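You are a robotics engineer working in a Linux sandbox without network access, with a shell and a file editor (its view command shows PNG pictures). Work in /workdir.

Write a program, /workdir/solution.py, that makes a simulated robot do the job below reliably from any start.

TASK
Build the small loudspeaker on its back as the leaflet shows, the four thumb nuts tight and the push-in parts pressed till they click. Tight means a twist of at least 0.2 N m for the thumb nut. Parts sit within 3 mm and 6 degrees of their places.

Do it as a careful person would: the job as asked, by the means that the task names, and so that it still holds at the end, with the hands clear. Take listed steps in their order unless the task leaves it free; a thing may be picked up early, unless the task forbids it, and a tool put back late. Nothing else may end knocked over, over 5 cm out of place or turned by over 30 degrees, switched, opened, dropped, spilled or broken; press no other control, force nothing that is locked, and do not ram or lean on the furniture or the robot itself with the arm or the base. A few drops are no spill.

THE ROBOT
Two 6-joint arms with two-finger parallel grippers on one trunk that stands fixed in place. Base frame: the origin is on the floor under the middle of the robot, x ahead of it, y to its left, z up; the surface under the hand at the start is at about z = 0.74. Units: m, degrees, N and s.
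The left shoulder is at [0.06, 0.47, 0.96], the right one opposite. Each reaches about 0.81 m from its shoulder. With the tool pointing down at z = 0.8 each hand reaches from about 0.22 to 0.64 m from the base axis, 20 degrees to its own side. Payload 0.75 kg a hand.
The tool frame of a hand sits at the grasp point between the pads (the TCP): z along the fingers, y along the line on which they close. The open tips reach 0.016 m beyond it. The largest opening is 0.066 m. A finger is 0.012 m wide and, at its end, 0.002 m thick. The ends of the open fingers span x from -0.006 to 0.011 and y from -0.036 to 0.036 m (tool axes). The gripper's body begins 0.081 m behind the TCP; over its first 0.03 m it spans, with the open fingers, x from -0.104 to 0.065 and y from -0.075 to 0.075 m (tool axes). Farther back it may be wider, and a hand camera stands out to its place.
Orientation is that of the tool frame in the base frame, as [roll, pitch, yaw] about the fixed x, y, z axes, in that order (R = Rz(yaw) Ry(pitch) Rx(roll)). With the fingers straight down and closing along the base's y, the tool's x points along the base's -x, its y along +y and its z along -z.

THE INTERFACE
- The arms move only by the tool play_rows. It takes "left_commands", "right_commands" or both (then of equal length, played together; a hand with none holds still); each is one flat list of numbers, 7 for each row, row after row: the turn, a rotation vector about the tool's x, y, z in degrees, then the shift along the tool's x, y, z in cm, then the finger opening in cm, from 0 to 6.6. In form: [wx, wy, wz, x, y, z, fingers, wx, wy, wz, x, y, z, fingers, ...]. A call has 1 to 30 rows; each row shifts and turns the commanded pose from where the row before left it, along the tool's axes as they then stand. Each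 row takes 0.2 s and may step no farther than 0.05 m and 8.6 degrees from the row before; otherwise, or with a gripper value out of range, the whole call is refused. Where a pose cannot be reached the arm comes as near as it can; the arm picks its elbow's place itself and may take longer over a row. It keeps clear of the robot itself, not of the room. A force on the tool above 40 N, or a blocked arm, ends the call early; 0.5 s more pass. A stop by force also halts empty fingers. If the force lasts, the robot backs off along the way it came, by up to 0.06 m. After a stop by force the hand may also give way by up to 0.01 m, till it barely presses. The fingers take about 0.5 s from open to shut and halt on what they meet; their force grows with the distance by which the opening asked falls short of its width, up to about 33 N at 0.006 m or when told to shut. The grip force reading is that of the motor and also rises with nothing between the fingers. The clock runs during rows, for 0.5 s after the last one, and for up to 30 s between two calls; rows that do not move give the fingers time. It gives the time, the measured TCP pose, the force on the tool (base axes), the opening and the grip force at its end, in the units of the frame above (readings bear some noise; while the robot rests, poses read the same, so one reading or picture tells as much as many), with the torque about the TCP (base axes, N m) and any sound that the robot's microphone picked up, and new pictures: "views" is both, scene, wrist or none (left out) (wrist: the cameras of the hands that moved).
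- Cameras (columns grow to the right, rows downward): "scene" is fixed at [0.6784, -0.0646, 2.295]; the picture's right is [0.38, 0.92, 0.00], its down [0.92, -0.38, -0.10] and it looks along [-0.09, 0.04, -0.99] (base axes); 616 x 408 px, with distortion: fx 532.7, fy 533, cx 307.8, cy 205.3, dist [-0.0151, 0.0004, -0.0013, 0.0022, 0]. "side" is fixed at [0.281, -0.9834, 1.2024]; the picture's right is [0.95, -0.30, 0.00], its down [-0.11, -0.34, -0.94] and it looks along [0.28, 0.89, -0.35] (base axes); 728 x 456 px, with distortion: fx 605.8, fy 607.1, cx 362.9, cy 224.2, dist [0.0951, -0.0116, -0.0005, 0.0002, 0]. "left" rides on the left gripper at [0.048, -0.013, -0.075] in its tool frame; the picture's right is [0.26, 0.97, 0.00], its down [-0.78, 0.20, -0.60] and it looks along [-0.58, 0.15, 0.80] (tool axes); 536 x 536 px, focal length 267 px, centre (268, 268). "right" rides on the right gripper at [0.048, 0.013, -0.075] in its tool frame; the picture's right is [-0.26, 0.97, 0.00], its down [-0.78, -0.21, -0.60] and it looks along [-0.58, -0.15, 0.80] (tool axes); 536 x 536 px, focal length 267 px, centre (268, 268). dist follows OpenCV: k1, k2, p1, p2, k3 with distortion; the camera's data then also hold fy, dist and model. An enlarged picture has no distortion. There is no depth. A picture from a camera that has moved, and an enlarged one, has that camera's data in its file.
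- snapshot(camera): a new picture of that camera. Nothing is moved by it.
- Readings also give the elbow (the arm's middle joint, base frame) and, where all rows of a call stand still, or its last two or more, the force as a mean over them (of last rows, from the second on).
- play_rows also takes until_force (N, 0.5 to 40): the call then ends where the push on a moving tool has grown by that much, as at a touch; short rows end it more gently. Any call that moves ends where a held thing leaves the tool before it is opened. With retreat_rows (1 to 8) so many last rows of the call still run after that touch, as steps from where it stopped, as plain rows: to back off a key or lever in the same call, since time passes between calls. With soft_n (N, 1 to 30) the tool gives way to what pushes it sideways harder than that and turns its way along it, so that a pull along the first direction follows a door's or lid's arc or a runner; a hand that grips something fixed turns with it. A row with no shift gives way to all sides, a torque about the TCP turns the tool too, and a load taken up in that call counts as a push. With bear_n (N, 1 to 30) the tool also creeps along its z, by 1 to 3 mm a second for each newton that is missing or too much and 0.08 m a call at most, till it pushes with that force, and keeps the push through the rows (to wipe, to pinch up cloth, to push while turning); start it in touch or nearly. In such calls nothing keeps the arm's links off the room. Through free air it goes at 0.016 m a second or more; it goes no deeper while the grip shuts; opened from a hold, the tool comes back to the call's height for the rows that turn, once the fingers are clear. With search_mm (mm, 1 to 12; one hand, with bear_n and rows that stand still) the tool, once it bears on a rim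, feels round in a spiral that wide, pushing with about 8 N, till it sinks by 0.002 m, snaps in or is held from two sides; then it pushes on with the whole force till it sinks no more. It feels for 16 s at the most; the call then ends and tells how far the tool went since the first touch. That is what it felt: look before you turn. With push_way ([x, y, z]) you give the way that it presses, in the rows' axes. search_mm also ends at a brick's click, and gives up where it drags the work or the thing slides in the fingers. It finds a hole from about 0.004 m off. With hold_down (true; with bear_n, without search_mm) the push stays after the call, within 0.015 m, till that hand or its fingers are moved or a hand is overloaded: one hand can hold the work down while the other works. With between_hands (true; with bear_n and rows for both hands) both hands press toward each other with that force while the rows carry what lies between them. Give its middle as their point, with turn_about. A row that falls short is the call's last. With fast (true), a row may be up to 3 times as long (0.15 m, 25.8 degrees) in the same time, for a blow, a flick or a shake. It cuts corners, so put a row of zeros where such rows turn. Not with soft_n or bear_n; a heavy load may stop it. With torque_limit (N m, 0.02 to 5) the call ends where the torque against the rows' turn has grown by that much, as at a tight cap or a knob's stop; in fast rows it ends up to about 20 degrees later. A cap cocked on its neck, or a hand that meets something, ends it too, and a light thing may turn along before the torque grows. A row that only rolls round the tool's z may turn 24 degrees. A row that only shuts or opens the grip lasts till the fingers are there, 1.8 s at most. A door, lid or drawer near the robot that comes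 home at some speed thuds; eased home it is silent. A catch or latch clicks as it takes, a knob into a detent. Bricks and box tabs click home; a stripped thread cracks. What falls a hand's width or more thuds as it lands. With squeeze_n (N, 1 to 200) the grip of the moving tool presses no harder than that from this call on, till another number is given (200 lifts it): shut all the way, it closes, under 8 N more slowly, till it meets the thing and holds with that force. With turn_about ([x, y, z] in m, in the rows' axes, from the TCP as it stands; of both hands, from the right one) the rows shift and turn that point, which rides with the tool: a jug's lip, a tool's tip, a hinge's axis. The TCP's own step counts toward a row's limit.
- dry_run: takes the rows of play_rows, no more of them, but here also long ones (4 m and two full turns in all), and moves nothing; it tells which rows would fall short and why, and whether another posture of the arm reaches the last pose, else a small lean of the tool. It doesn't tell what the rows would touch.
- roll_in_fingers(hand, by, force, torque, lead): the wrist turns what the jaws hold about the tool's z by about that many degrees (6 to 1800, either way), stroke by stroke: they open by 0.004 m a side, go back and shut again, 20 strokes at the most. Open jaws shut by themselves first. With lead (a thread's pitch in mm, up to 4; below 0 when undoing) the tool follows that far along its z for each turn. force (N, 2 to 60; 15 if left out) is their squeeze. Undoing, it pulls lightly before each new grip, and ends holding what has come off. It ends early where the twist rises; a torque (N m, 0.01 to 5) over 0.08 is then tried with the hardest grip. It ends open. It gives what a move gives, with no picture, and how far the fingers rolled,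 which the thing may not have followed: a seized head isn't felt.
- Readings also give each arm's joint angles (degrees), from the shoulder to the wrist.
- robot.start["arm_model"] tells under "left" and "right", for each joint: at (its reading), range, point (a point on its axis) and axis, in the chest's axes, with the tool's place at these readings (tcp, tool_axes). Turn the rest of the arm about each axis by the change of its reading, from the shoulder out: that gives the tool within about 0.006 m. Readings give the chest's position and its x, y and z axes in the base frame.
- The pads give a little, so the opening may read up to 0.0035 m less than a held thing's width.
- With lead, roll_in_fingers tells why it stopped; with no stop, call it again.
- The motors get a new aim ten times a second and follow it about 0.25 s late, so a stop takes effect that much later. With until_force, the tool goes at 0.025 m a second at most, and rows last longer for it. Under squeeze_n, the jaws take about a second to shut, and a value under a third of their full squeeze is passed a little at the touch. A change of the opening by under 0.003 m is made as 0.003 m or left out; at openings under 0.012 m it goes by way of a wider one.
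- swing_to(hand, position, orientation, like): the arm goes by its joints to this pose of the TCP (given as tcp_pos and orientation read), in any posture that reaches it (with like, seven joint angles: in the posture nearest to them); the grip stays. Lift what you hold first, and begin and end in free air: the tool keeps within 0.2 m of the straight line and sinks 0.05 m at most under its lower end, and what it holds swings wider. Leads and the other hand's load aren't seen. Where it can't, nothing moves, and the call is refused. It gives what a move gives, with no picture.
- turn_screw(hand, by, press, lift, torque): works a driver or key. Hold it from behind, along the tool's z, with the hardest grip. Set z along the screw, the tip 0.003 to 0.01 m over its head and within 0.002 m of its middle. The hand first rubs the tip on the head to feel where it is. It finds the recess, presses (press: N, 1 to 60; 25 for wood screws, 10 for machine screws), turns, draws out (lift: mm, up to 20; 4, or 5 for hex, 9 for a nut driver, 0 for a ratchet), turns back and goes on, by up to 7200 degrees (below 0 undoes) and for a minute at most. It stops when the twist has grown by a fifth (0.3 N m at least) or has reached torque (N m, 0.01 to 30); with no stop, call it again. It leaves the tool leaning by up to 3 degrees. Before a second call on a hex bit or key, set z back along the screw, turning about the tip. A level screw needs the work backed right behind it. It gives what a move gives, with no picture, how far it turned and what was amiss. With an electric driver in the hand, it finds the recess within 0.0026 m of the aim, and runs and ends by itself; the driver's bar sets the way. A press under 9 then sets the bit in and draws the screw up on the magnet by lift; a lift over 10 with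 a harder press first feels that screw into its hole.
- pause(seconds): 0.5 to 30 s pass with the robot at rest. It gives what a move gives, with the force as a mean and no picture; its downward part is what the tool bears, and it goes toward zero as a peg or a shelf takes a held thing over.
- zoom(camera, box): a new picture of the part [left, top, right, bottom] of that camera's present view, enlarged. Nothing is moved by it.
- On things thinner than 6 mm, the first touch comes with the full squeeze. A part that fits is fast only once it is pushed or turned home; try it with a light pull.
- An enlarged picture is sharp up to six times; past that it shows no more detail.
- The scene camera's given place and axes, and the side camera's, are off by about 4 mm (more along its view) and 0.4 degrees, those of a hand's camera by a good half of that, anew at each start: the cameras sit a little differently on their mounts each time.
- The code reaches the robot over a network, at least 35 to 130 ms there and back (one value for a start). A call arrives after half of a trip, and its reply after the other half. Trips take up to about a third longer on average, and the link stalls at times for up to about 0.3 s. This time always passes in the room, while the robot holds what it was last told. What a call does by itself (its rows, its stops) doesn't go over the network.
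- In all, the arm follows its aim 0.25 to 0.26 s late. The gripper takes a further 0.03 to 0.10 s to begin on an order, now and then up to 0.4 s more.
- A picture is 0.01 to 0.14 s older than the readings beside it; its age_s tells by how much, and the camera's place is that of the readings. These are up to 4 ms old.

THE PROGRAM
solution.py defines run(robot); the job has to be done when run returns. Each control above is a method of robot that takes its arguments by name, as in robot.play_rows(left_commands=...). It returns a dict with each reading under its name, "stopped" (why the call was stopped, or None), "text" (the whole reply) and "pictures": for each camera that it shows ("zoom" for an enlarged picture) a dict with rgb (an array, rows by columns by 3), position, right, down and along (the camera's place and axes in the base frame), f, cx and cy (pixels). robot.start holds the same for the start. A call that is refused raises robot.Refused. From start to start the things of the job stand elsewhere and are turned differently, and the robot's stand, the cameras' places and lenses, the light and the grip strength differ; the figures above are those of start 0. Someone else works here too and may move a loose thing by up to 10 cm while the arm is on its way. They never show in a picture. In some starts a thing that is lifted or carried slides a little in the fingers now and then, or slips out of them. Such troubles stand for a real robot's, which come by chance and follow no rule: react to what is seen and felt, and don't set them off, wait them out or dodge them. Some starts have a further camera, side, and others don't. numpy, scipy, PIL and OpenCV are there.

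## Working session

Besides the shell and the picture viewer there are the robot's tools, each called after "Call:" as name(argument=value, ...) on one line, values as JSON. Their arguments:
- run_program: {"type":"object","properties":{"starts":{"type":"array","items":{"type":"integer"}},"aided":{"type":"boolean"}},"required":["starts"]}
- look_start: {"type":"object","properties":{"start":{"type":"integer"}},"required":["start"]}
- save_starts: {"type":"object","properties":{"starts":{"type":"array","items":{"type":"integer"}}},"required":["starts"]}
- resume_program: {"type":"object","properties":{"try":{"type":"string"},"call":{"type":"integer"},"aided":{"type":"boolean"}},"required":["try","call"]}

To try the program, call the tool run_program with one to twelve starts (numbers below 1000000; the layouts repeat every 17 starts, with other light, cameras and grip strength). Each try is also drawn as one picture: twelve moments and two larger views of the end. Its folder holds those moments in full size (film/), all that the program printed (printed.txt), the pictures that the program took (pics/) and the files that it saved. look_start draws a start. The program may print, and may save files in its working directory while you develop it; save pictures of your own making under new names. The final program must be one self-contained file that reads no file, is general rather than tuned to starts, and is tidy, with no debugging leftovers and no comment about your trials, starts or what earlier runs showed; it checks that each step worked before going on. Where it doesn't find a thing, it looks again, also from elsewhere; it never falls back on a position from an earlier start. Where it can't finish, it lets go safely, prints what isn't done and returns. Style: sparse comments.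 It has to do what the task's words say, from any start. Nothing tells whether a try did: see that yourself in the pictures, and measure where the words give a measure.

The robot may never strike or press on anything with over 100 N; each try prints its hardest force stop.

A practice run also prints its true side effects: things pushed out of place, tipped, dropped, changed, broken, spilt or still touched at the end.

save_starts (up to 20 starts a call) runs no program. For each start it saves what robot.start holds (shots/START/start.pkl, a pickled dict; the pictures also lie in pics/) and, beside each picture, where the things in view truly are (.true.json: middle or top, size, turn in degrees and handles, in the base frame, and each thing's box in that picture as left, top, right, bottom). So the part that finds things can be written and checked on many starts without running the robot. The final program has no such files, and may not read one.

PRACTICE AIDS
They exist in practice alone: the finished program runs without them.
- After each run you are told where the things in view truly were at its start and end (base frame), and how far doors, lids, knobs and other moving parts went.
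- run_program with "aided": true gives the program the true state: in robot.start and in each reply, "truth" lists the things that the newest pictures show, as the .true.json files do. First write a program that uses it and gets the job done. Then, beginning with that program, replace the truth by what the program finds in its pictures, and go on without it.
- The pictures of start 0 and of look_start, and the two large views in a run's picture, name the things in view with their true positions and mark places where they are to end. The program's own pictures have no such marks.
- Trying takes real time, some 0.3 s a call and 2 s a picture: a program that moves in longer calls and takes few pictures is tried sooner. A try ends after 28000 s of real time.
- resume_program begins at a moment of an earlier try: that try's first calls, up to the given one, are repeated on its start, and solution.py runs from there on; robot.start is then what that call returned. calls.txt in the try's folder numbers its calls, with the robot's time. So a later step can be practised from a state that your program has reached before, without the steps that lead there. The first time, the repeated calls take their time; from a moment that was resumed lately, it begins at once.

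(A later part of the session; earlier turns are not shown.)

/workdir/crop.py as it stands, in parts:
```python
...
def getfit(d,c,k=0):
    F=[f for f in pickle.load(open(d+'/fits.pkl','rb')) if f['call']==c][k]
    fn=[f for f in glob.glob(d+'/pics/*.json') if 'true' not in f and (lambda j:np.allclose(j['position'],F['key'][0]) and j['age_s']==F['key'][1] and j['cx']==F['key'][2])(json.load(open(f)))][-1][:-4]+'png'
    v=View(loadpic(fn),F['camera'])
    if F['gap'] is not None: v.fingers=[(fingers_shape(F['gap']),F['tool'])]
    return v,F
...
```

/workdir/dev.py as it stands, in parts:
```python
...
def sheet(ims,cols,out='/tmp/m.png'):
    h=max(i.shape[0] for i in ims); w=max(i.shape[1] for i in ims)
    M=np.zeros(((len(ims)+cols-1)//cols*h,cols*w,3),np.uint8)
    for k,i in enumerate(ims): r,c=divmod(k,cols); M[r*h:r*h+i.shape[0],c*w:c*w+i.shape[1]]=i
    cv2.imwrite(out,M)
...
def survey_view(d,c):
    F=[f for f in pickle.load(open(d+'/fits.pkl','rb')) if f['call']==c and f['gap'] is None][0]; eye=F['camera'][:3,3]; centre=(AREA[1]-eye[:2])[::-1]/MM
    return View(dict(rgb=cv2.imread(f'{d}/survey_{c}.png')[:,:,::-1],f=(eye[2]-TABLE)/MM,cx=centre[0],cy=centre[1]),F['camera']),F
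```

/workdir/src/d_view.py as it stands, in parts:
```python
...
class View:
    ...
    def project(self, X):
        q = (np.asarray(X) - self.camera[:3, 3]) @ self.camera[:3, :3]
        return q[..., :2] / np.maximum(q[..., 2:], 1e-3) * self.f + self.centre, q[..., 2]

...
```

```bash
cd /workdir && cat src/g_plan.py; cat dev.py ed.py build.py
```

```text
# ---------------------------------------------------------------- planning

ROOM = np.array([[0.21, -0.52], [0.68, 0.56]])
CELL = 0.004
TILTS = np.radians([0, -10, 10, -20, 20, -28, 28, -35, 35, -41, 41, -47, 47, -52, 52])
REGRASP = 1.6
GYRATION = 0.085  # the mean lever of the table's friction on the cabinet


class Grasp:
    """An arm, a grip, and the tool's pose in the part's frame before and after the fingers shut."""

    def __init__(self, arm, grip, taking, tool, tilt, cost):
        self.arm, self.grip, self.taking, self.tool, self.tilt, self.cost = arm, grip, taking, tool, tilt, cost


def cheapest(options, surcharge, tries=400, slack=0.0):
    """Of (cost, option) pairs the best, or one within slack of it, with a surcharge that is slow to work out."""
    best = (np.inf, None)
    for cost, option in sorted(options, key=lambda o: o[0])[:tries]:
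        if cost + slack >= best[0]:
            break
        best = min(best, (cost + surcharge(option), option), key=lambda o: o[0])
    return best


def glide(start, goal, share):
    """The cabinet's pose on its way over the table, clear of the robot's stand."""
    step = offset(goal, start) * share
    T = nudged(start, step * (1, 1, 0, 0, 0, 1))
    return shifted(T, EX * max(0, STAND[0] + 0.02 - apply(T, CLOUDS["cabinet"])[:, 0].min()))


def cramped(cabinet):
    """Whether the cabinet is so near the robot's stand that the baffle might come down on that."""
    return cabinet.footprint[:, 0].min() < STAND[0] + 0.003


class Bench:
    """What lies where, and how the hands can get at it."""

    def __init__(self, arms):
        self.arms, self.parts, self.reserved = arms, [], []
        self.clutter, self.unseen = np.zeros((0, 2)), None

    def of_kind(self, kind):
        return [p for p in self.parts if p.kind == kind]

    def loose(self, kind=None):
        return [p for p in self.parts if not p.fitted and p.kind != "cabinet" and kind in (None, p.kind)]

    def missing(self, kind):
        return max(0, STOCK[kind][0] - len(self.of_kind(kind)))

    def others(self, view, *skip):
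        """The bodies that may hide the first of these parts."""
        box = view.project(apply(skip[0].pose, skip[0].cloud))[0]
        seen = [(p, view.project(apply(p.pose, p.cloud))[0]) for p in self.parts if p not in skip]
        return [(p.shape, p.pose) for p, uv in seen if (uv.min(0) < box.max(0)).all() and (uv.max(0) > box.min(0)).all()]

    def clearance(self, X, skip):
        room = [0.06, np.maximum(X[:, 0] - STAND[0], X[:, 2] - STAND[1]).min()]
        for part in self.parts:
            near = X[np.linalg.norm(X - part.place, axis=1) < np.linalg.norm(part.cloud, axis=1).max() + 0.06]
            if part not in skip and len(near):
                room.append(part.shape.distance(apply(inv(part.pose), near)))
        return min(room)

    def crowding(self, T, opening, skip, least=0.002):
        X = apply(T, hand_cloud(opening))
        room = min(self.clearance(X, skip), X[:len(BODY), 2].min() - TABLE - 0.006)
        cost = (max(0, 0.016 - room) / 0.01) ** 2 + (max(0, 0.007 - room) / 0.003) ** 2
        return np.inf if room < least else cost + max(0, X[:, 1].max() - 0.61) * 30

    def grasps(self, part, arms):
        """All grasps within the arms' range, with a cost that leaves out how crowded they are."""
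        found, up = [], part.pose[:3, 2] if part.upright else EZ
        across = unit(np.cross(EZ, part.pose[:3, 2]))
        floor = TABLE if part.seat is None else apply(part.pose, part.cloud)[:, 2].min() + 0.001
        for grip in GRIPS[part.kind] if part.upright else GRIPS_LYING.get(part.kind, ()):
            if part.upright:
                headings = range(0, 180, 15) if grip.heading is None else [grip.heading]
                lines = [part.pose[:3, :3] @ level(a * DEG) for a in headings]
            else:
                lines = [np.cross(across, EZ) if grip.heading == AXIAL else across]
            point = apply(part.pose, grip.point)
            for line, sign, tilt in itertools.product(lines, (-1, 1), TILTS[np.abs(TILTS) <= grip.lean]):
                y, z = sign * line, turn(line * tilt) @ -up
                R = np.c_[np.cross(y, z), y, z]
                T = pose(point - R @ PAD, R)
                T = shifted(T, EZ * max(0, floor + 0.002 - apply(T, FINGER_CLOUD)[:, 2].min()))
                for arm, twist in itertools.product(arms, grip.skews):
                    for short in (0, grip.short) if abs(tilt) > 40 * DEG else (0,):
                        tool = shifted(T, -short * level(bearing(z)))
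                        taking = pose(point, turn(EZ * twist)) @ shifted(tool, -point)
                        cost = arm.strain(taking, WEIGHT.get(part.kind, 0)) + abs(tilt) + grip.penalty + 3 * abs(twist)
                        if cost < np.inf:
                            found.append(Grasp(arm, grip, inv(part.pose) @ taking, inv(part.pose) @ tool, tilt,
                                               cost + 2.5 * (short > 0)))
        return found

    def grasp_crowding(self, part, grasp, least=0.002):
        return self.crowding(part.pose @ grasp.taking, grasp.grip.opening, [part], least)

    def varied_grasps(self, part):
        """The best few grasps for each arm and tilt."""
        every, chosen = sorted(self.grasps(part, self.arms), key=lambda g: g.cost), []
        for arm, tilt in itertools.product(self.arms, set(np.abs(TILTS))):
            alike = [g for g in every if g.arm is arm and abs(g.tilt) == tilt][:24]
            for grasp in alike:
                grasp.cost += self.grasp_crowding(part, grasp)
            chosen += sorted((g for g in alike if g.cost < np.inf), key=lambda g: g.cost)[:4]
        return chosen

    def seat_for(self, part, grasp, work, seat):
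        """The cost of seating a part with this grasp, and its pose in the cabinet's frame."""
        def options():
            yaws = np.arange(0, 360, 15) if part.round else (0, 180) if part.kind == "block" else (0,)
            if part.kind == "nut":
                yaws = [grasp.arm.joints(work @ pose(seat) @ grasp.tool)[5] / DEG + STROKE - 5]
            for yaw in yaws:
                S = pose(seat, turn(EZ * yaw * DEG))
                T = work @ S @ grasp.tool
                outward = (S @ grasp.tool)[:2, 0] @ seat[:2] / 0.1
                high = shifted(T, EZ * (FIRST_TOUCH[part.kind] * MM - seat[2] + 0.008))
                yield grasp.arm.strain(high) + 0.4 * (1.3 - outward), S

        skip = [part, *self.of_kind("baffle")]
        return cheapest(options(), lambda S: min(2, 0.3 * self.crowding(work @ S @ grasp.tool, grasp.grip.opening, skip)))

    def direct(self, part, work, seat):
        """A grasp with which an arm can both take the part and seat it, or None; less choosy after each move."""
        if not part.upright:
            return None
        least, lean = 0.002 if part.visited or part.seat is not None else 0.006, 0.4 * (len(part.visited) > 2)
        grasps = self.grasps(part, self.fitters(part.kind, work, seat))
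        options = [(g.cost, g) for g in grasps if g.grip.penalty == 0 and abs(g.tilt) <= lean * (part.kind == "baffle")]
        return cheapest(options, lambda g: self.grasp_crowding(part, g, least) + self.seat_for(part, g, work, seat)[0])[1]

    def fitters(self, kind, work, seat):
        reach = {arm: arm.radius(apply(work, seat + GRIPS[kind][0].point)) for arm in self.arms}
        return [arm for arm in self.arms if reach[arm] < max(0.578, min(reach.values()) + 1e-6)]

    def free_room(self, skip):
        """Gives a function that tells how far points on the table are from the nearest thing but these."""
        def cells(p):
            return np.round((p[..., :2] - ROOM[0] + 0.1) / CELL).astype(np.int32)

        free = np.ones(cells(ROOM[1] + 0.1)[::-1], np.uint8)
        for part in self.parts:
            if part not in skip:
                corners = cells(part.footprint)
                cv2.fillConvexPoly(free, corners, 0)
                cv2.polylines(free, [corners], True, 0, 9 if part.kind == "cabinet" else 1)
        at = cells(self.clutter)
        at = at[((at >= 0) & (at < free.shape[::-1])).all(1)]
        free[at[:, 1], at[:, 0]] = 0
        if self.unseen is not None and skip[0].kind != "baffle":
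            cv2.fillConvexPoly(free, cells(self.unseen), 0)
        for area in self.reserved:
            cv2.fillConvexPoly(free, cells(area), 0)
            cv2.polylines(free, [cells(area)], True, 0, 9)
        distance = cv2.distanceTransform(free, cv2.DIST_L2, 5) * CELL

        def room(p):
            at = np.clip(cells(p), 0, np.array(free.shape[::-1]) - 1)
            inside = ((p[..., :2] > ROOM[0]) & (p[..., :2] < ROOM[1])).all(-1)
            return distance[at[..., 1], at[..., 0]] * inside

        return room

    def work_left(self, p, axis, fitters):
        """How much more handling a part needs that rests at p with its axis pointing this way."""
        def fetch(r):
            near = (np.clip(r - 0.51, 0, None) / 0.07) ** 2 + (np.clip(0.33 - r, 0, None) / 0.05) ** 2
            return np.where(r < 0.565, near, REGRASP * (1 + (r > 0.67)) + 6 * (r - 0.5))

        if axis[2] > 0.9:
            return np.min([fetch(arm.radius(p)) for arm in fitters], axis=0)
        return REGRASP + np.min([fetch(arm.radius(p + 0.17 * axis)) + 0.5 * REGRASP * (arm not in fitters)
                                 + (unit((arm.shoulder - p)[..., :2]) @ axis[:2]) ** 2 for arm in self.arms], axis=0)

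    def relay(self, part, fitters):
        """A grasp and a resting pose on the table from which the part is easier to fit; None if there is none.

        The baffle may be given a place that has to be cleared first.
        """
        movable = [p for p in self.loose() if part.kind == "baffle" and p is not part]
        grasps, room, bare = self.varied_grasps(part), self.free_room([part]), self.free_room([part, *movable])
        spots = np.array([(x, y, 0) for x in np.arange(0.23, 0.66, 0.015) for y in np.arange(-0.5, 0.55, 0.015)])
        stood = pose(EZ * TABLE, turn_onto(part.pose[:3, 2], EZ) @ part.pose[:3, :3])
        options, now = [], self.work_left(part.place, part.pose[:3, 2], fitters)
        lying = shifted(part.pose, np.r_[-part.place[:2], TABLE - apply(part.pose, part.cloud)[:, 2].min()])
        for rest, yaw in itertools.product([stood] + [lying] * (not part.upright), np.radians(np.arange(0, 360, 20))):
            rest = flat_pose(0, 0, 0, yaw) @ rest
            rim = outline_of(apply(rest, part.cloud))
            rim = np.vstack([rim * k + np.roll(rim, 1, axis=0) * (1 - k) for k in np.arange(0, 1, 0.06)])
            footprint = np.unique(np.round(np.vstack([rim * k for k in (1, 0.7, 0.4, 0.1)]) / CELL), axis=0) * CELL
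            gap = room(spots[:, None, :2] + footprint).min(1)
            covered = sum((np.abs((p.place - spots) @ rest[:3, :2]) < part.cloud[:, :2].max(0) + p.cloud[:, :2].max() + 0.016)
                          .all(1) for p in movable) * (gap <= 0.012)
            if movable:
                gap = np.where(covered, bare(spots[:, None, :2] + footprint).min(1), gap)
            left = self.work_left(spots, rest[:3, 2], fitters)
            tried = sum(np.linalg.norm((spots - p)[:, :2], axis=1) < 0.04 for p in part.visited)
            cost = (np.where(gap > 0.012, (np.clip(0.045 - gap, 0, None) / 0.03) ** 2, np.inf) + REGRASP * covered + tried
                    + left + 1.5 * (left > REGRASP) + 5 * (left > max(now - 1, 0.8))
                    + np.linalg.norm((spots - part.place)[:, :2], axis=1))
            for grasp in grasps:
                T = rest @ grasp.tool
                wrist = spots + T[:3, 3] - WRIST * T[:3, 2] - grasp.arm.shoulder
                far = np.linalg.norm(wrist, axis=1)
                total = cost + np.where((far < 0.594) & (far > 0.3), (np.clip(far - 0.56, 0, None) / 0.05) ** 2, np.inf)
                if T[2, 2] < -0.55:
                    for k in np.argsort(total)[:24:3]:
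                        options.append((total[k] + grasp.cost, (grasp, shifted(rest, spots[k]))))

        def next_grasp(rest):
            moved = Part(part.kind, rest)
            if moved.upright:
                last = self.work_left(moved.place, EZ, fitters) < REGRASP
                useful = [g for g in self.grasps(moved, fitters if last else self.arms) if g.grip.penalty == last * g.tilt == 0]
            else:
                useful = [g for g in self.grasps(moved, self.arms) if g.tool[2, 2] < -0.55]
            crowding = cheapest([(g.cost, g) for g in useful],
                                lambda g: self.crowding(rest @ g.taking, g.grip.opening, [part]), 12)[0]
            return min(3, 0.3 * crowding)

        def surcharge(option):
            grasp, rest = option
            cost = grasp.arm.strain(rest @ grasp.tool, WEIGHT.get(part.kind, 0))
            if cost < np.inf:
                cost += self.crowding(rest @ grasp.tool, grasp.grip.opening, [part])
            if cost < np.inf:
                key = rest.round(3).tobytes()
                onward[key] = onward[key] if key in onward else next_grasp(rest)
                cost += onward[key]
            return cost

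        onward = {}
        return cheapest(options, surcharge, 1500, 0.35)[1]

    def site(self, cabinet, inertia):
        """Where the cabinet should stand so that the hands reach all its seats from straight above."""
        def reach_cost(arm, p):
            r = arm.radius(p)
            return np.inf if r > 0.572 else (max(0, r - 0.53) / 0.05) ** 2

        owners = {kind: [min(self.arms, key=lambda arm: arm.radius(p.place)) for p in self.loose(kind)] for kind in GRIPS}

        def fitting_cost(T):
            total = 0
            for kind, seat in SEATS:
                handover = 5 * REGRASP if kind == "baffle" else REGRASP
                point = apply(T, np.array(seat) * MM + GRIPS[kind][0].point)
                total += min(reach_cost(arm, point) + handover * np.mean([o is not arm for o in owners[kind]] or [0])
                             for arm in self.arms)
            return total

        staying = 30 * max(0, cabinet.place[0] - STAND[0] - 0.11) + 20 * cramped(cabinet) - inertia
        options = [(fitting_cost(cabinet.pose) + staying, cabinet.pose)]
        for yaw, y in itertools.product(np.radians([90, 270]), np.arange(-0.2, 0.2, 0.01)):
            T = flat_pose(0, y, TABLE, yaw)
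            T = shifted(T, EX * (STAND[0] + 0.025 - apply(T, cabinet.cloud)[:, 0].min()))
            options.append((fitting_cost(T) + 1.5 * abs(offset(T, cabinet.pose)[5]), T))

        def surcharge(T):
            return sum(10 if p.kind == "baffle" else 0.7 * REGRASP for p in self.in_the_way(self.swept(cabinet, T)))

        return cheapest(options, surcharge)[1]

    def swept(self, cabinet, goal):
        way = [apply(glide(cabinet.pose, goal, k), cabinet.cloud) for k in np.linspace(0, 1, 7)]
        return outline_of(np.vstack([*way, apply(goal, cabinet.cloud * (1.09, 1.15, 1))]))

    def in_the_way(self, area):
        return [part for part in self.loose()
                if max(cv2.pointPolygonTest(area, p.tolist(), True) for p in part.footprint) > -0.012]

    def haul(self, cabinet, goal):
        """The grasp on a wall that takes the cabinet farthest toward its site, and the poses on that way."""
        way = [glide(cabinet.pose, goal, k) for k in np.linspace(0, 1, 11)]
        (dx, dy, *_, angle), options = offset(goal, cabinet.pose), []
        for grasp in self.grasps(cabinet, self.arms):
            strains = list(itertools.takewhile(np.isfinite, (grasp.arm.strain(T @ grasp.tool) for T in way)))
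            x, y, _ = way[5][:3, :3] @ grasp.grip.point
            wrench = abs(GYRATION ** 2 * angle - x * dy + y * dx) / norm([dx, dy, GYRATION * angle])
            if len(strains) > 1:
                cost = grasp.cost + 1.5 * max(strains) + 0.6 * (len(way) - len(strains)) + 6 * wrench
                options.append((cost, (grasp, way[:len(strains)])))
        return cheapest(options, lambda o: max(self.crowding(T @ o[0].tool, 0.03, [cabinet]) for T in o[1][::2]))[1]
import pickle,json,glob,os,sys,time
for f in sorted(glob.glob('/workdir/src/[a-z]_*.py')): exec(open(f).read())
np.set_printoptions(precision=2, suppress=True, linewidth=200)
KIND={'speaker cabinet':'cabinet','damping block':'block','speaker baffle':'baffle','crossover board':'board','thumb nut':'nut','woofer':'woofer','tweeter':'tweeter','bass vent':'vent','level knob':'knob'}
def loadpic(f):
    p=json.load(open(f[:-3]+'json')); p['rgb']=cv2.imread(f)[:,:,::-1].copy(); return p
def truepose(t):
    k=KIND[t['name']]; c=np.array(t['centre'])
    if k=='vent' and t['tilt']>45:
        R=turn(EZ*(t['yaw']+180)*DEG)@turn(EY*t['tilt']*DEG); return pose(c-R[:,2]*.0255,R)
    return flat_pose(c[0],c[1],c[2]-t['size'][2]/2 if k=='baffle' else t['foot_top_z'][0],t['yaw']*DEG)
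def draw(v,items,scale=1,crop=None):
    im=cv2.resize(v.rgb.astype(np.uint8)[:,:,::-1],None,fx=scale,fy=scale,interpolation=cv2.INTER_CUBIC).copy()
    U=[]
    for shape,T,others in items:
        P,n,st=v.edges(shape,T,others)
        if len(P)==0: continue
        uv=v.project(apply(T,P))[0]; pl,di=v.candidates(uv,n,st,3,.7); ok=((np.abs(pl)<1.2)*di).max(1)>.2
        U.append((uv+.5)*scale)
        for u,o in zip((uv+.5)*scale-.5,ok): cv2.circle(im,tuple(int(x) for x in u*16),14,(0,255,0) if o else (255,0,255),-1,cv2.LINE_AA,4)
    if crop and not U: return cv2.resize(im,(crop,crop))
    if crop and U:
        U=np.vstack(U); c=(U.min(0)+U.max(0))/2; w=np.ptp(U,axis=0).max()*.6+10
        s=crop/2/w; im=cv2.warpAffine(im,np.array([[s,0,crop/2-s*c[0]],[0,s,crop/2-s*c[1]]]),(crop,crop),flags=cv2.INTER_AREA)
    return im
def sheet(ims,cols,out='/tmp/m.png'):
    h=max(i.shape[0] for i in ims); w=max(i.shape[1] for i in ims)
    M=np.zeros(((len(ims)+cols-1)//cols*h,cols*w,3),np.uint8)
    for k,i in enumerate(ims): r,c=divmod(k,cols); M[r*h:r*h+i.shape[0],c*w:c*w+i.shape[1]]=i
    cv2.imwrite(out,M)
def tcp(r,h): return pose(r[h+'_tcp_pos'],Rotation.from_euler('xyz',r[h+'_orientation'],degrees=True).as_matrix())
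def run_views(d):
    """yield (index, camera name, picture, last reading)"""
    L=pickle.load(open(d+'/log.pkl','rb')); fs=sorted(glob.glob(d+'/pics/*.png')); last=L[0][2]
    J={f:json.load(open(f[:-3]+'json')) for f in fs}
    for i,(n,kw,r) in enumerate(L):
        if 'left_tcp_pos' in r: last=r
        for c,p in r['pictures'].items():
            for f in fs:
                if f.endswith(c+'.png') and np.allclose(J[f]['position'],p['position']) and J[f]['cx']==p['cx'] and J[f]['age_s']==p['age_s']:
                    yield i,kw.get('camera',c),f,last,L[0][2]; break
from scipy.spatial import cKDTree
def bundle(kind,views,poses,cov,iters=(5,5,4,3,2,2),fixed=(),priors=None):
    par=dict(PAR[kind]); keys=[k for k in par if k not in fixed]; par0=dict(par); priors=priors or list(poses)
    for reach in iters:
        s=make(kind,par); S=[make(kind,{**par,k:par[k]+1e-3}) for k in keys]
        Hs=np.eye(len(keys))*.05; gs=np.array([par0[k]-par[k] for k in keys])*.05; Q=[]
        for i,v in enumerate(views):
            F=v.fit(s,priors[i],cov,start=poses[i],reach=4); T=poses[i]=F.pose; Q.append(F.quality)
            P,n,st=v.edges(s,T)
            if len(P)<8: continue
            X=apply(T,P); pl,di=v.candidates(v.project(X)[0],n,st,int(reach*v.zoom+1),.7*v.zoom**.5)
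            vote=di/(1+(pl/(reach*.5*v.zoom))**2)**2; k=vote.argmax(1); rows=np.arange(len(P)); miss=pl[rows,k]; w=vote[rows,k]
            J=v.jacobian(X,T[:3,3],n); eye=apply(inv(T),v.camera[:3,3]); pit=lambda p:4.0*norm(p-eye)/v.f
            idx=cKDTree(s.outline(eye,pit)[0]).query(P)[1]; N0=len(s.outline(eye,pit)[0])
            K=[]
            for s2 in S:
                O=s2.outline(eye,pit)[0]; dP=(O[idx] if len(O)==N0 else O[cKDTree(O).query(P)[1]])-P
                dP[np.linalg.norm(dP,axis=1)>5e-6]=0
                K.append(((dP/1e-3)@T[:3,:3].T*J[:,:3]).sum(1))
            K=np.array(K).T; A=(J.T*w)@J+np.linalg.inv(cov); B=(J.T*w)@K; Ai=np.linalg.inv(A)
            Hs+=(K.T*w)@K-B.T@Ai@B; gs+=K.T@(w*miss)-B.T@Ai@(J.T@(w*miss))
        d=np.linalg.solve(Hs,gs)
        for k,x in zip(keys,d): par[k]+=np.clip(x,-2,2)
    print(kind,'q',round(np.mean(Q),2),', '.join(f'{k}={par[k]:.2f}' for k in par))
    return par
View.zoom=1
def rect(v,T,z,x0,x1,y0,y1,k=5,grid=10):
    X,Y=np.meshgrid(np.arange(x0,x1,1/k),np.arange(y1,y0,-1/k))
    uv=v.project(apply(T,np.stack([X,Y,0*X+z],-1)*MM))[0].astype(np.float32)
    im=cv2.remap(v.rgb.astype(np.uint8)[:,:,::-1],uv,None,cv2.INTER_CUBIC)
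    return im
def gridon(im,x0,x1,y0,y1,k,grid=10):
    for x in range(int(np.ceil(x0/grid))*grid,int(x1),grid):
        for y in range(int(np.ceil(y0/grid))*grid,int(y1),grid): cv2.circle(im,(int((x-x0)*k),int((y1-y)*k)),1,(255,255,0),-1)
        cv2.putText(im,str(x),(int((x-x0)*k)-10,10),0,.35,(255,255,255))
    for y in range(int(np.ceil(y0/grid))*grid,int(y1),grid): cv2.putText(im,str(y),(0,int((y1-y)*k)+4),0,.35,(255,255,255))
    return im
def scene_view(p):
    if 'dist' in p:
        K=np.array([[p['f'],0,p['cx']-.5],[0,p['fy'],p['cy']-.5],[0,0,1]]); K2=K.copy(); K2[1,1]=p['f']
        p=dict(p,rgb=cv2.undistort(p['rgb'],K,np.array(p['dist'],float),None,K2))
    return View(p)

class FakeRobot:
    def __init__(s,n): s.start=pickle.load(open(f'/workdir/shots/{n}/start.pkl','rb'))
def true_parts(n):
    th={}
    for f in glob.glob(f'/workdir/shots/{n}/pics/*.true.json'):
        for t in json.load(open(f))['things']: th[(t['name'],tuple(t['centre']))]=t
    return [Part(KIND[t['name']],truepose(t)) for t in th.values() if t['name'] in KIND]
COL={'cabinet':(0,60,130),'baffle':(60,60,60),'block':(150,150,150),'board':(0,150,0),'nut':(0,190,230),'woofer':(0,0,0),'tweeter':(200,0,0),'vent':(0,0,255),'knob':(255,0,255)}
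def plan_picture(parts,lines=(),k=400,label=''):
    im=np.full((int(.75*k),int(1.3*k),3),255,np.uint8); P=lambda p:(int((.65-p[1])*k),int((.9-p[0])*k))
    for h in HANDS: cv2.circle(im,P(SHOULDER[h]),int(.57*k),(0,200,0),1)
    for p in parts:
        cv2.polylines(im,[np.array([P(x) for x in outline_of(apply(p.pose,p.cloud))])],True,COL[p.kind],2)
        if p.kind in('cabinet','baffle'): cv2.circle(im,P(apply(p.pose,[-.05,0,0])),int(.045*k),COL[p.kind],1)
    for pts,c in lines: cv2.polylines(im,[np.array([P(x) for x in pts])],len(pts)>2,c,1)
    cv2.putText(im,label,(5,20),0,.6,(0,0,0),2); return im
def survey_view(d,c):
    F=[f for f in pickle.load(open(d+'/fits.pkl','rb')) if f['call']==c and f['gap'] is None][0]; eye=F['camera'][:3,3]; centre=(AREA[1]-eye[:2])[::-1]/MM
    return View(dict(rgb=cv2.imread(f'{d}/survey_{c}.png')[:,:,::-1],f=(eye[2]-TABLE)/MM,cx=centre[0],cy=centre[1]),F['camera']),F
def sub(f,a,b,n=1):
    s=open(f).read(); assert s.count(a)>=1,(f,a); assert n!=1 or s.count(a)==1,(f,a,s.count(a)); open(f,'w').write(s.replace(a,b))
def between(f,a,b,new):
    s=open(f).read(); i=s.index(a); j=s.index(b,i+1) if b else len(s); open(f,'w').write(s[:i]+new+s[j:])
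A,B,C,D,F,G,H,J,Z=['/workdir/src/%s.py'%n for n in('a_geom','b_shape','c_parts','d_view','f_arm','g_plan','h_survey','j_job','z_debug')]
"""build.py [dev patch file] [ck=path]: makes solution.py; with no argument, the final one."""
import sys,glob,re,base64
args=sys.argv[1:]
src=''.join(open(f).read() for f in sorted(glob.glob('/workdir/src/[a-y]_*.py')))
if args:
    src+=open('/workdir/src/z_debug.py').read()
    ck=[a[3:] for a in args if a.startswith('ck=')]
    src+='\nRESUME=%r\n'%((int(re.findall(r'ck_(\d+)',ck[0])[0]),base64.b64encode(open(ck[0],'rb').read())) if ck else None,)
    for a in args:
        if not a.startswith('ck='): src+='\n'+open(a).read()
else: src=''.join(l for l in src.splitlines(True) if not l.rstrip().endswith('#D'))
open('/workdir/solution.py','w').write(src); compile(src,'solution.py','exec'); print(len(src.splitlines()),'lines')
```

```bash
cd /workdir && cat smoke.py; cat t52.py; cat lg.sh tr.sh crop.py; (time python3 smoke.py 1 12) 2>&1 | tail -12
```

```text
"""smoke.py layout...: runs the job against a perfect kinematic robot with stubbed vision, to catch plain bugs"""
exec(open('/workdir/dev.py').read())
os.makedirs('/tmp/smoke',exist_ok=True); os.chdir('/tmp/smoke'); RESUME=None
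checkpoint=lambda *a:None
class Fake:
    Refused=type('Refused',(Exception,),{})
    def __init__(s,n):
        s.start=FakeRobot(n).start; s.T={h:tcp(s.start,h) for h in HANDS}; s.gap={h:.066 for h in HANDS}; s.t=0; s.n=0; s.job=None; s.twist=0; s.rolled=0
        s.mount={h:inv(s.T[h])@camera_pose(s.start['pictures'][h]) for h in HANDS}; s.truth=None
    def reply(s,text='',**kw):
        r=dict(stopped=None,text=text,time_s=round(s.t,1),pictures={}); s.n+=1
        for h in HANDS: r.update({h+'_tcp_pos':s.T[h][:3,3].tolist(),h+'_orientation':Rotation.from_matrix(s.T[h][:3,:3]).as_euler('xyz',degrees=True).tolist(),h+'_finger_gap':s.gap[h],h+'_ft_force':[0,0,0],h+'_ft_torque':[0,0,s.twist],h+'_joint angles':[0]*7})
        return {**r,**kw}
    def play_rows(s,**kw):
        h='left' if 'left_commands' in kw else 'right'; rows=np.reshape(kw[h+'_commands'],(-1,7)); assert 1<=len(rows)<=30,len(rows); text=''; s.twist=0
        A=pose(kw.get('turn_about',(0,0,0)))
        for r in rows:
            assert norm(r[3:6])<=5.001 and (norm(r[:3])<=8.6 or (norm(r[:2])==0 and norm(r[3:6])==0 and abs(r[2])<=24)),r
            s.T[h]=s.T[h]@A@pose(r[3:6]/100,turn(r[:3]*DEG))@inv(A); s.t+=.2
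            s.gap[h]=r[6]/100 if r[6]>0 else s.width
            if 'torque_limit' in kw:
                s.rolled+=r[2]
                if s.rolled>2100: text='now the measured one'; s.twist=.35; s.stops=getattr(s,'stops',0)+1; s.rolled*=s.stops%2; break
        if kw.get('bear_n',0)>10: text='heard: snap'
        s.t+=.6; return s.reply(text)
    def swing_to(s,hand,position,orientation,like):
        T=pose(position,Rotation.from_euler('xyz',orientation,degrees=True).as_matrix()); s.t+=1+np.abs(inverse(hand,T)-inverse(hand,s.T[hand])).max()/1.0; s.T[hand]=T; return s.reply()
    def snapshot(s,camera):
        C=s.T[camera]@s.mount[camera]; s.t+=.1; s.pics+=1
        return s.reply(pictures={camera:dict(rgb=np.zeros((536,536,3)),f=267,cx=268,cy=268,position=C[:3,3],right=C[:3,0],down=C[:3,1],along=C[:3,2])})
View.find=lambda self,shape,prior,cov,others=(),least=.6: Fit(prior,np.eye(6),.9,100)
View.fit=lambda self,shape,prior,cov,others=(),start=None,reach=8: Fit(prior,np.eye(6),.9,100)
def survey(self,kinds=STOCK):
    for arm in self.arms: self.park(arm)
    if self.cabinet is None:
        self.bench.parts=true_parts(N); self.cabinet=self.anchor=self.bench.of_kind('cabinet')[0]; self.calibration.work=self.cabinet.pose
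Job.survey=survey
take0=Job.take
def take(self,part,grasp): R.width=grasp.grip.width; take0(self,part,grasp)
Job.take=take; Arm.ROLLING=Arm.ROLLING*0
for N in map(int,sys.argv[1:]):
    R=Fake(N); R.pics=0; LOG.clear(); run(R); print(N,'time',round(R.t),'calls',R.n,'pics',R.pics); print('\n'.join([l for l in LOG if 'TROUBLE' in l or 'Traceback' in l][:3]))
import glob,re
n=0
for d in sorted(glob.glob('runs/0[23][0-9]_start*')):
    try: L=open(d+'/log.txt').read().splitlines()
    except: continue
    if len(L)<600: continue
    n+=1
    for i,l in enumerate(L):
        if 'slipped out' in l:
            k=l.split()[3]; c=L[i-1]
            nxt=[x for x in L[i:] if re.match(r'\d+ (INSTALL|RELAY|AT SEAT|TROUBLE|SEATED)',x)][1:3]
            print(d[5:],l.split()[0],k,re.search(r'\[.*?\]',c).group(0),'swing' if 'swing' in l else 'rows','|',' ; '.join(re.sub(r'\s+',' ',x)[:95] for x in nxt[:1]))
print(n)
#!/bin/bash
# lg.sh run start from to [grep -v pattern]
awk -v a=$3 -v b=$4 '$1+0>=a && $1+0<=b' runs/$1_start$2/log.txt | grep -v "${5:-offsets}" | sed 's/the commanded pose is now the measured one/CMD=MEAS/; s/(the readings are from after the stop)//' | cut -c1-${W:-170}
#!/bin/bash
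# tr.sh runprefix: the steps and troubles of each start
for d in runs/$1*; do echo "== $d"; grep -h "TROUBLE\|SLID\|NOT SEEN\|NO CLICK\|SEARCHED\|TOP PRESS\|AGAIN\|REFUSED\|SWING ST\|AT SEAT" $d/log.txt | sed "s/\['.*line [0-9]*, in \([a-z_]*\).*line [0-9]*, in \([a-z_]*\).*/(\1 \2)/; s/TROUBLE/!!/; s/  */ /g" | cut -c1-${W:-110} | tr '\n' ';'; echo; done
"""crop.py rundir cols size call[:raw] ...: crops round the fitted non-anchor part, raw beside overlay"""
exec(open('/workdir/dev.py').read())
log_fit=lambda *a:None
def getfit(d,c,k=0):
    F=[f for f in pickle.load(open(d+'/fits.pkl','rb')) if f['call']==c][k]
    fn=[f for f in glob.glob(d+'/pics/*.json') if 'true' not in f and (lambda j:np.allclose(j['position'],F['key'][0]) and j['age_s']==F['key'][1] and j['cx']==F['key'][2])(json.load(open(f)))][-1][:-4]+'png'
    v=View(loadpic(fn),F['camera'])
    if F['gap'] is not None: v.fingers=[(fingers_shape(F['gap']),F['tool'])]
    return v,F
if __name__=='__main__':
    d=sys.argv[1]; ims=[]; size=int(sys.argv[3])
    for a in sys.argv[4:]:
        c,k=(a+':0').split(':')[:2]; v,F=getfit(d,int(c),int(k)); sh=SHAPES[F['kind']]
        uv=np.clip(v.project(apply(F["pose"],CLOUDS[F["kind"]]))[0],0,v.size); c0=(uv.min(0)+uv.max(0))/2; w=min(np.ptp(uv,axis=0).max()*.7,268); s=size/2/w
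        im=cv2.warpAffine((255*(v.rgb[:,:,::-1]/255)**.7).astype(np.uint8),np.array([[s,0,size/2-s*c0[0]],[0,s,size/2-s*c0[1]]]),(size,size),flags=cv2.INTER_CUBIC); ims.append(im.copy())
        P,nn,st=v.edges(sh,F['pose'],[(SHAPES[k],T) for k,T in F['others']]); u=v.project(apply(F['pose'],P))[0]; pl,di=v.candidates(u,nn,st,3,.7); ok=((np.abs(pl)<1.2)*di).max(1)>.2
        for p,o in zip((u-c0)*s+size/2,ok): cv2.circle(im,tuple(int(x) for x in p*16),20,(0,255,0) if o else (255,0,255),-1,cv2.LINE_AA,4)
        ims.append(im)
    sheet(ims,int(sys.argv[2]))
troubles 0 cpu 19
1 time 895 calls 535 pics 114

troubles 0 cpu 20
12 time 861 calls 509 pics 108


real	0m40.541s
user	0m39.783s
sys	0m0.307s
```

```bash
cd /workdir && python3 t52.py 2>&1 | tail -30; W=170 ./lg.sh 036 115 480 560 "offsets\|cand\|descend\|rise" | head -90
```

```text
021_start36 349 nut [237.3 163.2 849.8] rows | 364 RELAY nut right tilt 47.0 pen 0.0 [ 0.408 -0.099 0.74 ] [0.455 0.07 0.74 ] [0. 0. 1.]
021_start37 296 nut [233.2 169.3 849.6] rows | 306 RELAY nut left tilt -41.0 pen 0.0 [ 0.524 -0.056 0.74 ] [0.47 0.16 0.74] [-0. 0. 1.]
021_start38 221 baffle [ 587.  -563.3  786.8] rows | 233 INSTALL baffle right [ 0.606 -0.568 0.744]
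021_start39 414 nut [228.2 161.6 847.2] rows | 427 RELAY nut right tilt 35.0 pen 0.0 [ 0.261 -0.201 0.74 ] [0.455 0.07 0.74 ] [ 0. -0. 1.]
021_start40 374 nut [241.9 161.5 849.3] rows | 387 RELAY nut right tilt 0.0 pen 0.0 [ 0.49 -0.178 0.74 ] [ 0.455 -0.065 0.74 ] [-0. -0. 1.]
021_start41 354 nut [290.9 171.  849. ] rows | 367 RELAY nut right tilt 0.0 pen 0.0 [ 0.432 -0.153 0.74 ] [ 0.245 -0.14 0.74 ] [-0. -0. 1.]
021_start43 185 baffle [ 694.3 -437.7  847.9] rows | 198 RELAY baffle right tilt -20.0 pen 0.0 [ 0.673 -0.462 0.749] [ 0.335 -0.305 0.74 ] [-0. 0. 1
021_start44 269 nut [348.1 -88.6 846.2] rows | 279 INSTALL nut right [ 0.481 -0.3 0.74 ]
024_start56 64 nut [307.  203.5 807. ] swing | 76 RELAY nut right tilt 0.0 pen 0.0 [ 0.284 -0.073 0.74 ] [ 0.26 -0.2 0.74] [-0. -0. 1.]
024_start66 105 baffle [ 695.5 -368.2  823.7] rows | 117 RELAY baffle right tilt -28.0 pen 2 [ 0.761 -0.409 0.753] [ 0.395 -0.275 0.74 ] [-0. 0. 1.]
030_start70 571 tweeter [317.7  11.4 898.6] swing | 584 AT SEAT tweeter 0.226 [-1.1 -2.4 17.7] [1.0 0.1 -0.0]
030_start80 665 vent [348.8   9.7 903.7] rows | 679 AT SEAT vent 0.918 [0.6 -1.0 0.2] [-0.9 -0.5 0.0]
034_start102 514 woofer [497.4 247.7 850. ] rows | 527 INSTALL woofer left [0.498 0.261 0.74 ]
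034_start104 409 nut [ 334.6 -150.4  824. ] swing | 421 INSTALL nut right [ 0.354 -0.168 0.74 ]
034_start108 181 baffle [ 538.2 -229.1  870.9] swing | 193 INSTALL baffle right [ 0.545 -0.232 0.759]
034_start108 235 nut [ 323.6 -206.3  863.9] rows | 247 RELAY nut right tilt 35.0 pen 0.0 [ 0.318 -0.221 0.74 ] [0.455 0.07 0.74 ] [0. 0. 1.]
034_start117 106 board [457.5 157.7 860.2] swing | 117 INSTALL board left [0.445 0.187 0.74 ]
034_start86 488 woofer [376.8 265.5 842.1] rows | 501 INSTALL woofer left [0.38 0.265 0.74 ]
036_start115 376 nut [ 341.4 -208.2  827. ] swing | 387 RELAY nut right tilt 0.0 pen 0.0 [ 0.357 -0.245 0.753] [ 0.35 -0.245 0.753] [ 0.615 -0.788 
036_start115 491 tweeter [301.3  17.8 880.2] rows | 504 AT SEAT tweeter 0.399 [-1.1 2.1 17.8] [-0.0 -2.8 -0.0]
036_start124 231 nut [434.7 270.8 856.4] swing | 242 AT SEAT nut 0.319 [-6.1 -6.3 1.2] [-0.1 -0.5 -0.0]
67
480 call l 860.4 [370.3 531.2 780.9] 65.8 [3.7, 2.2, 4.5] -0.11 -103.6 stops so far: 1, the hardest at 40 N
481 call l 861.8 [370.2 530.7 780.4] 48.3 [-0.6, 0.0, 6.6] -0.07 -104.1 stops so far: 1, the hardest at 40 N
481 GRIP tweeter gap 48.3 width 50.0
482 call l 863.0 [369.8 529.5 812.5] 48.3 [-1.2, -0.3, -8.9] -0.01 -103.8 stops so far: 1, the hardest at 40 N
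483 fit 161 tweeter q 0.84 n 174 [-0.2 -0.1 -0.9] [-0.2 0.2 0.0]
483 hold tweeter [ 4.2 -0.2 38.4] [ 0.003  0.002 -1.   ]
484 call l 864.1 [371.3 529.4 828.6] 48.3 [-1.7, -1.0, -8.0] 0.04 -103.8 stops so far: 1, the hardest at 40 N
485 call l 867.8 [298.7  16.2 902.3] 48.3 [-8.1, 16.2, -3.5] -0.04 121.0 stops so far: 1, the hardest at 40 N
486 fit 162 tweeter q 0.53 n 194 [-1.7 -2.4 -2.0] [-2.7 1.7 0.0]
486 fit 163 tweeter q 0.54 n 168 [1.8 4.1 -5.3] [10.2 -4.3 0.5]
486 hold tweeter [ 7.3  0.3 39.5] [-0.056 -0.005 -0.998]
486 fit 164 baffle q 0.91 n 261 [-0.5 0.3 0.3] [-0.0 -0.0 0.0]
486 MISS tweeter [-1.8 1.3 30.2] [-1.9 2.3 -0.1]
486 TRUTH tweeter [0.295, 0.006, 0.869] 6.0 1 [0.853, 0.886]
487 call l 870.3 [297.9  13.5 871.4] 48.3 [2.9, -5.8, 9.5] -0.02 123.0 stops so far: 1, the hardest at 40 N
488 fit 165 tweeter q 0.72 n 184 [-0.2 -1.2 -3.0] [-0.9 0.4 0.0]
488 fit 166 tweeter q 0.87 n 170 [0.6 1.1 -5.1] [1.9 -0.6 0.1]
488 SLID [0.6 1.1 -5.1] [1.9 -0.6 0.1]
488 hold tweeter [ 3.3  0.1 42.6] [ 0.032 -0.009 -0.999]
488 fit 167 baffle q 0.91 n 313 [-0.1 0.3 0.4] [0.0 -0.0 -0.0]
488 MISS tweeter [0.7 2.5 -3.4] [4.4 -2.1 -0.0]
488 TRUTH tweeter [0.295, 0.004, 0.839] 6.0 6 [0.819, 0.858]
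489 call l 873.1 [299.   14.5 871.6] 48.3 [7.3, -11.3, 11.1] -0.04 120.3 stops so far: 1, the hardest at 40 N
490 fit 168 tweeter q 0.83 n 173 [0.3 1.0 0.9] [1.9 -0.7 0.0]
490 hold tweeter [ 2.3  0.3 41.7] [ 0.068 -0.015 -0.998]
490 fit 169 baffle q 0.88 n 310 [-0.0 0.3 0.4] [0.1 -0.0 0.0]
490 MISS tweeter [-0.0 2.3 -2.8] [2.4 -0.4 0.0]
490 TRUTH tweeter [0.295, 0.004, 0.839] 6.0 4 [0.821, 0.858]
491 call l 875.4 [301.3  17.8 880.2] 0.0 [1.1, -0.5, 0.9] -0.02 118.8 stops so far: 1, the hardest at 40 N stopped in row 6 (left hand): the held thing left the tool; CMD
491 TROUBLE the tweeter slipped out of the fingers ['  File "solution.py", line 691, in play', '    if self.send(rows[first:first + 30]):', '       ~~~~~~~~~^^^^^^^^^^^^^
492 call l 876.5 [301.   18.2 880.6] 12.0 [-6.3, 10.5, -2.4] 0.03 118.8 stops so far: 1, the hardest at 40 N
493 call l 877.9 [301.3  16.7 928.6] 12.0 [0.4, 0.8, -6.9] 0.05 119.2 stops so far: 1, the hardest at 40 N
494 call l 880.2 [ 55.  187.6 984.5] 12.0 [0.6, -11.1, 1.6] 0.03 -2.3 stops so far: 1, the hardest at 40 N
502 fit 170 baffle q 0.83 n 332 [0.4 -0.0 0.3] [-0.0 -0.0 0.1]
502 found woofer [0.646 0.235 0.74 ] [-0.001  0.     1.   ] 1.36
502 found vent [0.517 0.353 0.753] [0.676 0.731 0.087] 1.4
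502 found vent [0.456 0.46  0.753] [-0.233 -0.969  0.087] 1.39
502 found knob [0.534 0.112 0.74 ] [-0.  0.  1.] 1.25
502 ON WORK tweeter 0.432 98 [ 0.068 -0.001  0.084] 1.0 False
502 ON WORK tweeter 0.424 97 [ 0.059 -0.003  0.084] 1.0 False
502 ON WORK tweeter 0.419 99 [-0.06   0.016  0.084] 0.999 False
502 ON WORK tweeter 0.341 99 [-0.061  0.007  0.084] 1.0 True
502 ON WORK tweeter 0.318 99 [-0.061 -0.024  0.084] 1.0 False
502 ON WORK tweeter 0.303 99 [-0.115 -0.078  0.084] 1.0 False
502 ON WORK tweeter 0.293 99 [-0.034 -0.005  0.084] 1.0 True
502 ON WORK tweeter 0.278 97 [ 0.097 -0.065  0.084] 1.0 False
502 ON WORK tweeter 0.278 99 [-0.07   0.009  0.084] 1.0 True
502 ON WORK tweeter 0.271 97 [ 0.031 -0.064  0.084] 1.0 True
502 ON WORK tweeter 0.227 97 [-0.013  0.05   0.084] 1.0 True
502 ON WORK tweeter 0.206 93 [0.1   0.025 0.084] 1.0 True
502 ON WORK tweeter 0.202 99 [ 0.008 -0.077  0.084] 1.0 True
502 ON WORK tweeter 0.192 99 [-0.116  0.048  0.084] 1.0 False
502 ON WORK tweeter 0.16 94 [0.025 0.05  0.084] 1.0 True
503 call l 889.6 [284.9  30.4 906. ] 12.0 [-8.6, 13.6, -2.2] 0.04 -2.7 stops so far: 1, the hardest at 40 N
504 fit 171 baffle q 0.86 n 326 [0.2 0.3 0.3] [-0.0 0.0 0.0]
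504 fit 172 tweeter q 0.39 n 73 [-0.6 -1.9 -0.1] [1.8 -0.4 0.0]
504 fit 173 tweeter q 0.34 n 75 [-1.1 -0.4 -1.3] [2.3 -1.8 -0.0]
504 fit 174 tweeter q 0.36 n 76 [-2.0 -0.6 0.4] [-1.0 -2.8 0.0]
504 fit 175 tweeter q 0.4 n 76 [-1.1 2.1 -1.2] [-0.0 -2.8 -0.0]
504 AT SEAT tweeter 0.399 [-1.1 2.1 17.8] [-0.0 -2.8 -0.0]
505 call l 892.0 [531.9 473.2 971.5] 12.0 [13.2, 0.8, 1.0] -0.01 -2.8 stops so far: 1, the hardest at 40 N
507 call l 893.3 [498.2 300.3 973. ] 12.0 [-1.5, 1.7, -5.1] -0.01 -2.8 stops so far: 1, the hardest at 40 N
509 call l 894.6 [401.5 148.6 976.5] 12.0 [-4.8, 3.9, -3.6] -0.02 -2.6 stops so far: 1, the hardest at 40 N
511 call l 895.9 [255.9  44.9 979.3] 12.0 [-3.8, 6.7, -1.9] 0.0 -2.6 stops so far: 1, the hardest at 40 N
513 call l 897.3 [ 56.9 185.7 984. ] 12.0 [1.0, -9.3, 1.1] 0.0 -2.6 stops so far: 1, the hardest at 40 N
514 call r 899.9 [ 535.3 -465.4  981. ] 40.0 [-11.8, 1.0, -2.2] 0.07 1.7 stops so far: 1, the hardest at 40 N
516 call r 901.2 [ 501.9 -290.4  981.3] 40.0 [-3.3, -0.9, 1.3] 0.0 1.6 stops so far: 1, the hardest at 40 N
518 call r 902.5 [ 402.6 -136.8  980.6] 40.0 [-1.3, -1.4, 0.8] 0.02 1.8 stops so far: 1, the hardest at 40 N
520 call r 903.8 [253.  -32.1 979.3] 40.0 [0.5, 0.1, -0.6] -0.02 2.0 stops so far: 1, the hardest at 40 N
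522 call r 905.3 [  57.6 -177.6  979.4] 40.0 [0.1, 9.8, 0.8] -0.04 1.7 stops so far: 1, the hardest at 40 N
523 call l 907.8 [398.6 464.8 987.4] 12.0 [-10.7, -0.6, -3.9] 0.03 -2.6 stops so far: 1, the hardest at 40 N
525 call l 909.1 [372.5 341.5 987.1] 12.0 [-5.7, 1.5, -0.3] -0.03 -2.8 stops so far: 1, the hardest at 40 N
527 call l 910.5 [302.  234.  987.5] 12.0 [-7.7, 6.6, -4.1] -0.05 -2.8 stops so far: 1, the hardest at 40 N
529 call l 911.8 [196.4 160.2 986.5] 12.0 [-4.4, 10.3, -3.7] 0.07 -2.8 stops so far: 1, the hardest at 40 N
531 call l 913.2 [ 56.6 187.9 984.3] 12.0 [1.2, -9.8, 1.8] -0.05 -2.6 stops so far: 1, the hardest at 40 N
532 call r 915.7 [ 406.2 -465.6  983.1] 40.0 [-10.6, 0.7, -2.8] 0.04 1.8 stops so far: 1, the hardest at 40 N
534 call r 917.0 [ 380.4 -338.9  982.5] 40.0 [-10.2, -4.6, -3.8] -0.01 2.1 stops so far: 1, the hardest at 40 N
536 call r 918.3 [ 308.4 -228.   982. ] 40.0 [-3.9, -4.0, -1.6] -0.01 1.8 stops so far: 1, the hardest at 40 N
538 call r 919.6 [ 199.6 -151.8  981.2] 40.0 [-1.8, -3.1, -1.7] -0.05 1.8 stops so far: 1, the hardest at 40 N
539 TROUBLE no loose tweeter is to be seen ['  File "solution.py", line 1932, in install', '    self.locate(kind, seat)', '    ~~~~~~~~~~~^^^^^^^^^^^^', '  File "solution
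540 call r 920.7 [ 198.3 -151.1  981.3] 52.2 [-0.5, -3.1, -2.6] -0.02 2.0 stops so far: 1, the hardest at 40 N
541 call r 921.9 [ 197.1 -152.3 1012.8] 52.2 [0.6, 1.0, -6.6] 0.05 2.0 stops so far: 1, the hardest at 40 N
542 call r 923.1 [  58.4 -179.7  980. ] 52.2 [0.0, 10.5, 2.7] -0.01 1.8 stops so far: 1, the hardest at 40 N
550 fit 176 baffle q 0.85 n 395 [0.1 -0.0 0.4] [-0.0 -0.0 0.1]
550 found woofer [0.646 0.235 0.74 ] [-0.001  0.     1.   ] 1.36
550 found vent [0.517 0.353 0.753] [0.677 0.731 0.087] 1.41
550 found vent [0.456 0.46  0.753] [-0.233 -0.968  0.087] 1.39
550 found knob [0.534 0.112 0.74 ] [-0.  0.  1.] 1.25
550 ON WORK tweeter 0.416 100 [ 0.068 -0.001  0.084] 1.0 False
550 ON WORK tweeter 0.386 99 [-0.06   0.016  0.084] 0.999 False
```

```bash
cd /workdir && ls runs/036_start124 runs/036_start115 runs/030_start70 | grep -v "^ck_" | tr '\n' ' '; ls runs/036_start124/ck* runs/036_start115/ck* runs/030_start70/ck* | tr '\n' ' '; grep -h "woofer\|nut" runs/036_start124/log.txt | grep "^24[0-2] found" | head; cat xs.py
python3 - <<'E'
exec(open('/workdir/dev.py').read())
ims=[]
for d,c,p in (('runs/036_start124',240,(0.437,0.255,0.787)),('runs/036_start115',502,(0.295,0.004,0.83))):
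    v,F=survey_view(d,c); u=v.project(np.array(p))[0].astype(int)
    ims.append(cv2.resize(v.rgb[u[1]-70:u[1]+70,u[0]-70:u[0]+70,::-1].astype(np.uint8),None,fx=3,fy=3,interpolation=cv2.INTER_CUBIC))
exec(open('/workdir/crop.py').read().split("if __name__")[0])
v,F=getfit('runs/036_start115',504,0); ims.append(cv2.resize(v.rgb[:,:,::-1].astype(np.uint8),(420,420)))
sheet(ims,3)
E
```

```text
runs/030_start70: calls.txt film film.png fits.pkl log.txt pics printed.txt solution.py survey_10.png survey_229.png survey_289.png survey_38.png survey_582.png survey_621.png survey_660.png survey_699.png survey_738.png  runs/036_start115: calls.txt film film.png fits.pkl log.txt pics printed.txt solution.py survey_10.png survey_36.png survey_367.png survey_387.png survey_502.png survey_550.png survey_598.png survey_646.png survey_694.png  runs/036_start124: calls.txt film film.png fits.pkl log.txt pics printed.txt solution.py survey_240.png survey_310.png survey_32.png survey_362.png survey_436.png survey_445.png survey_45.png survey_489.png survey_536.png survey_583.png survey_630.png survey_677.png survey_8.png runs/030_start70/ck_128.pkl runs/030_start70/ck_156.pkl runs/030_start70/ck_254.pkl runs/030_start70/ck_324.pkl runs/030_start70/ck_375.pkl runs/030_start70/ck_38.pkl runs/030_start70/ck_449.pkl runs/030_start70/ck_514.pkl runs/030_start70/ck_560.pkl runs/030_start70/ck_766.pkl runs/030_start70/ck_87.pkl runs/036_start115/ck_125.pkl runs/036_start115/ck_148.pkl runs/036_start115/ck_191.pkl runs/036_start115/ck_251.pkl runs/036_start115/ck_291.pkl runs/036_start115/ck_351.pkl runs/036_start115/ck_36.pkl runs/036_start115/ck_459.pkl runs/036_start115/ck_48.pkl runs/036_start115/ck_731.pkl runs/036_start115/ck_93.pkl runs/036_start124/ck_121.pkl runs/036_start124/ck_143.pkl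 runs/036_start124/ck_169.pkl runs/036_start124/ck_191.pkl runs/036_start124/ck_220.pkl runs/036_start124/ck_303.pkl runs/036_start124/ck_32.pkl runs/036_start124/ck_355.pkl runs/036_start124/ck_429.pkl runs/036_start124/ck_715.pkl 240 found woofer [0.413 0.272 0.74 ] [-0. -0.  1.] 1.26
240 found nut [ 0.26 -0.2   0.74] [ 0. -0.  1.] 1.25
240 found nut [ 0.331 -0.231  0.74 ] [ 0. -0.  1.] 1.21
240 found nut [ 0.313 -0.306  0.74 ] [ 0. -0.  1.] 1.12
def run(robot):
    robot = Counted(robot); job = resume(robot) or Job(robot)
    try:
        job.persist(job.survey, ())
        for arm in job.arms: job.persist(job.calibrate, arm)
        for (reach, lean), arm, angle in itertools.product(((0.48, 25), (0.35, 0)), job.arms, (0, 22, 44, 66)):
            toward = -np.sign(arm.shoulder[1]) * angle * DEG
            p = arm.shoulder + level(toward) * reach
            job.travel(arm, pose((p[0], p[1], TABLE + 0.25), turn(EZ * toward) @ turn(-EY * lean * DEG) @ DOWN), 0)
            view = arm.look()
            FITS.append(dict(rgb=np.uint8(view.rgb), f=view.f, cx=view.centre[0] + .5, cy=view.centre[1] + .5, camera=view.camera, truth=robot.truth, all=robot.start['truth']))
        job.leave()
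    except Exception: log(traceback.format_exc()); print(traceback.format_exc()[-300:])
    flush()
```

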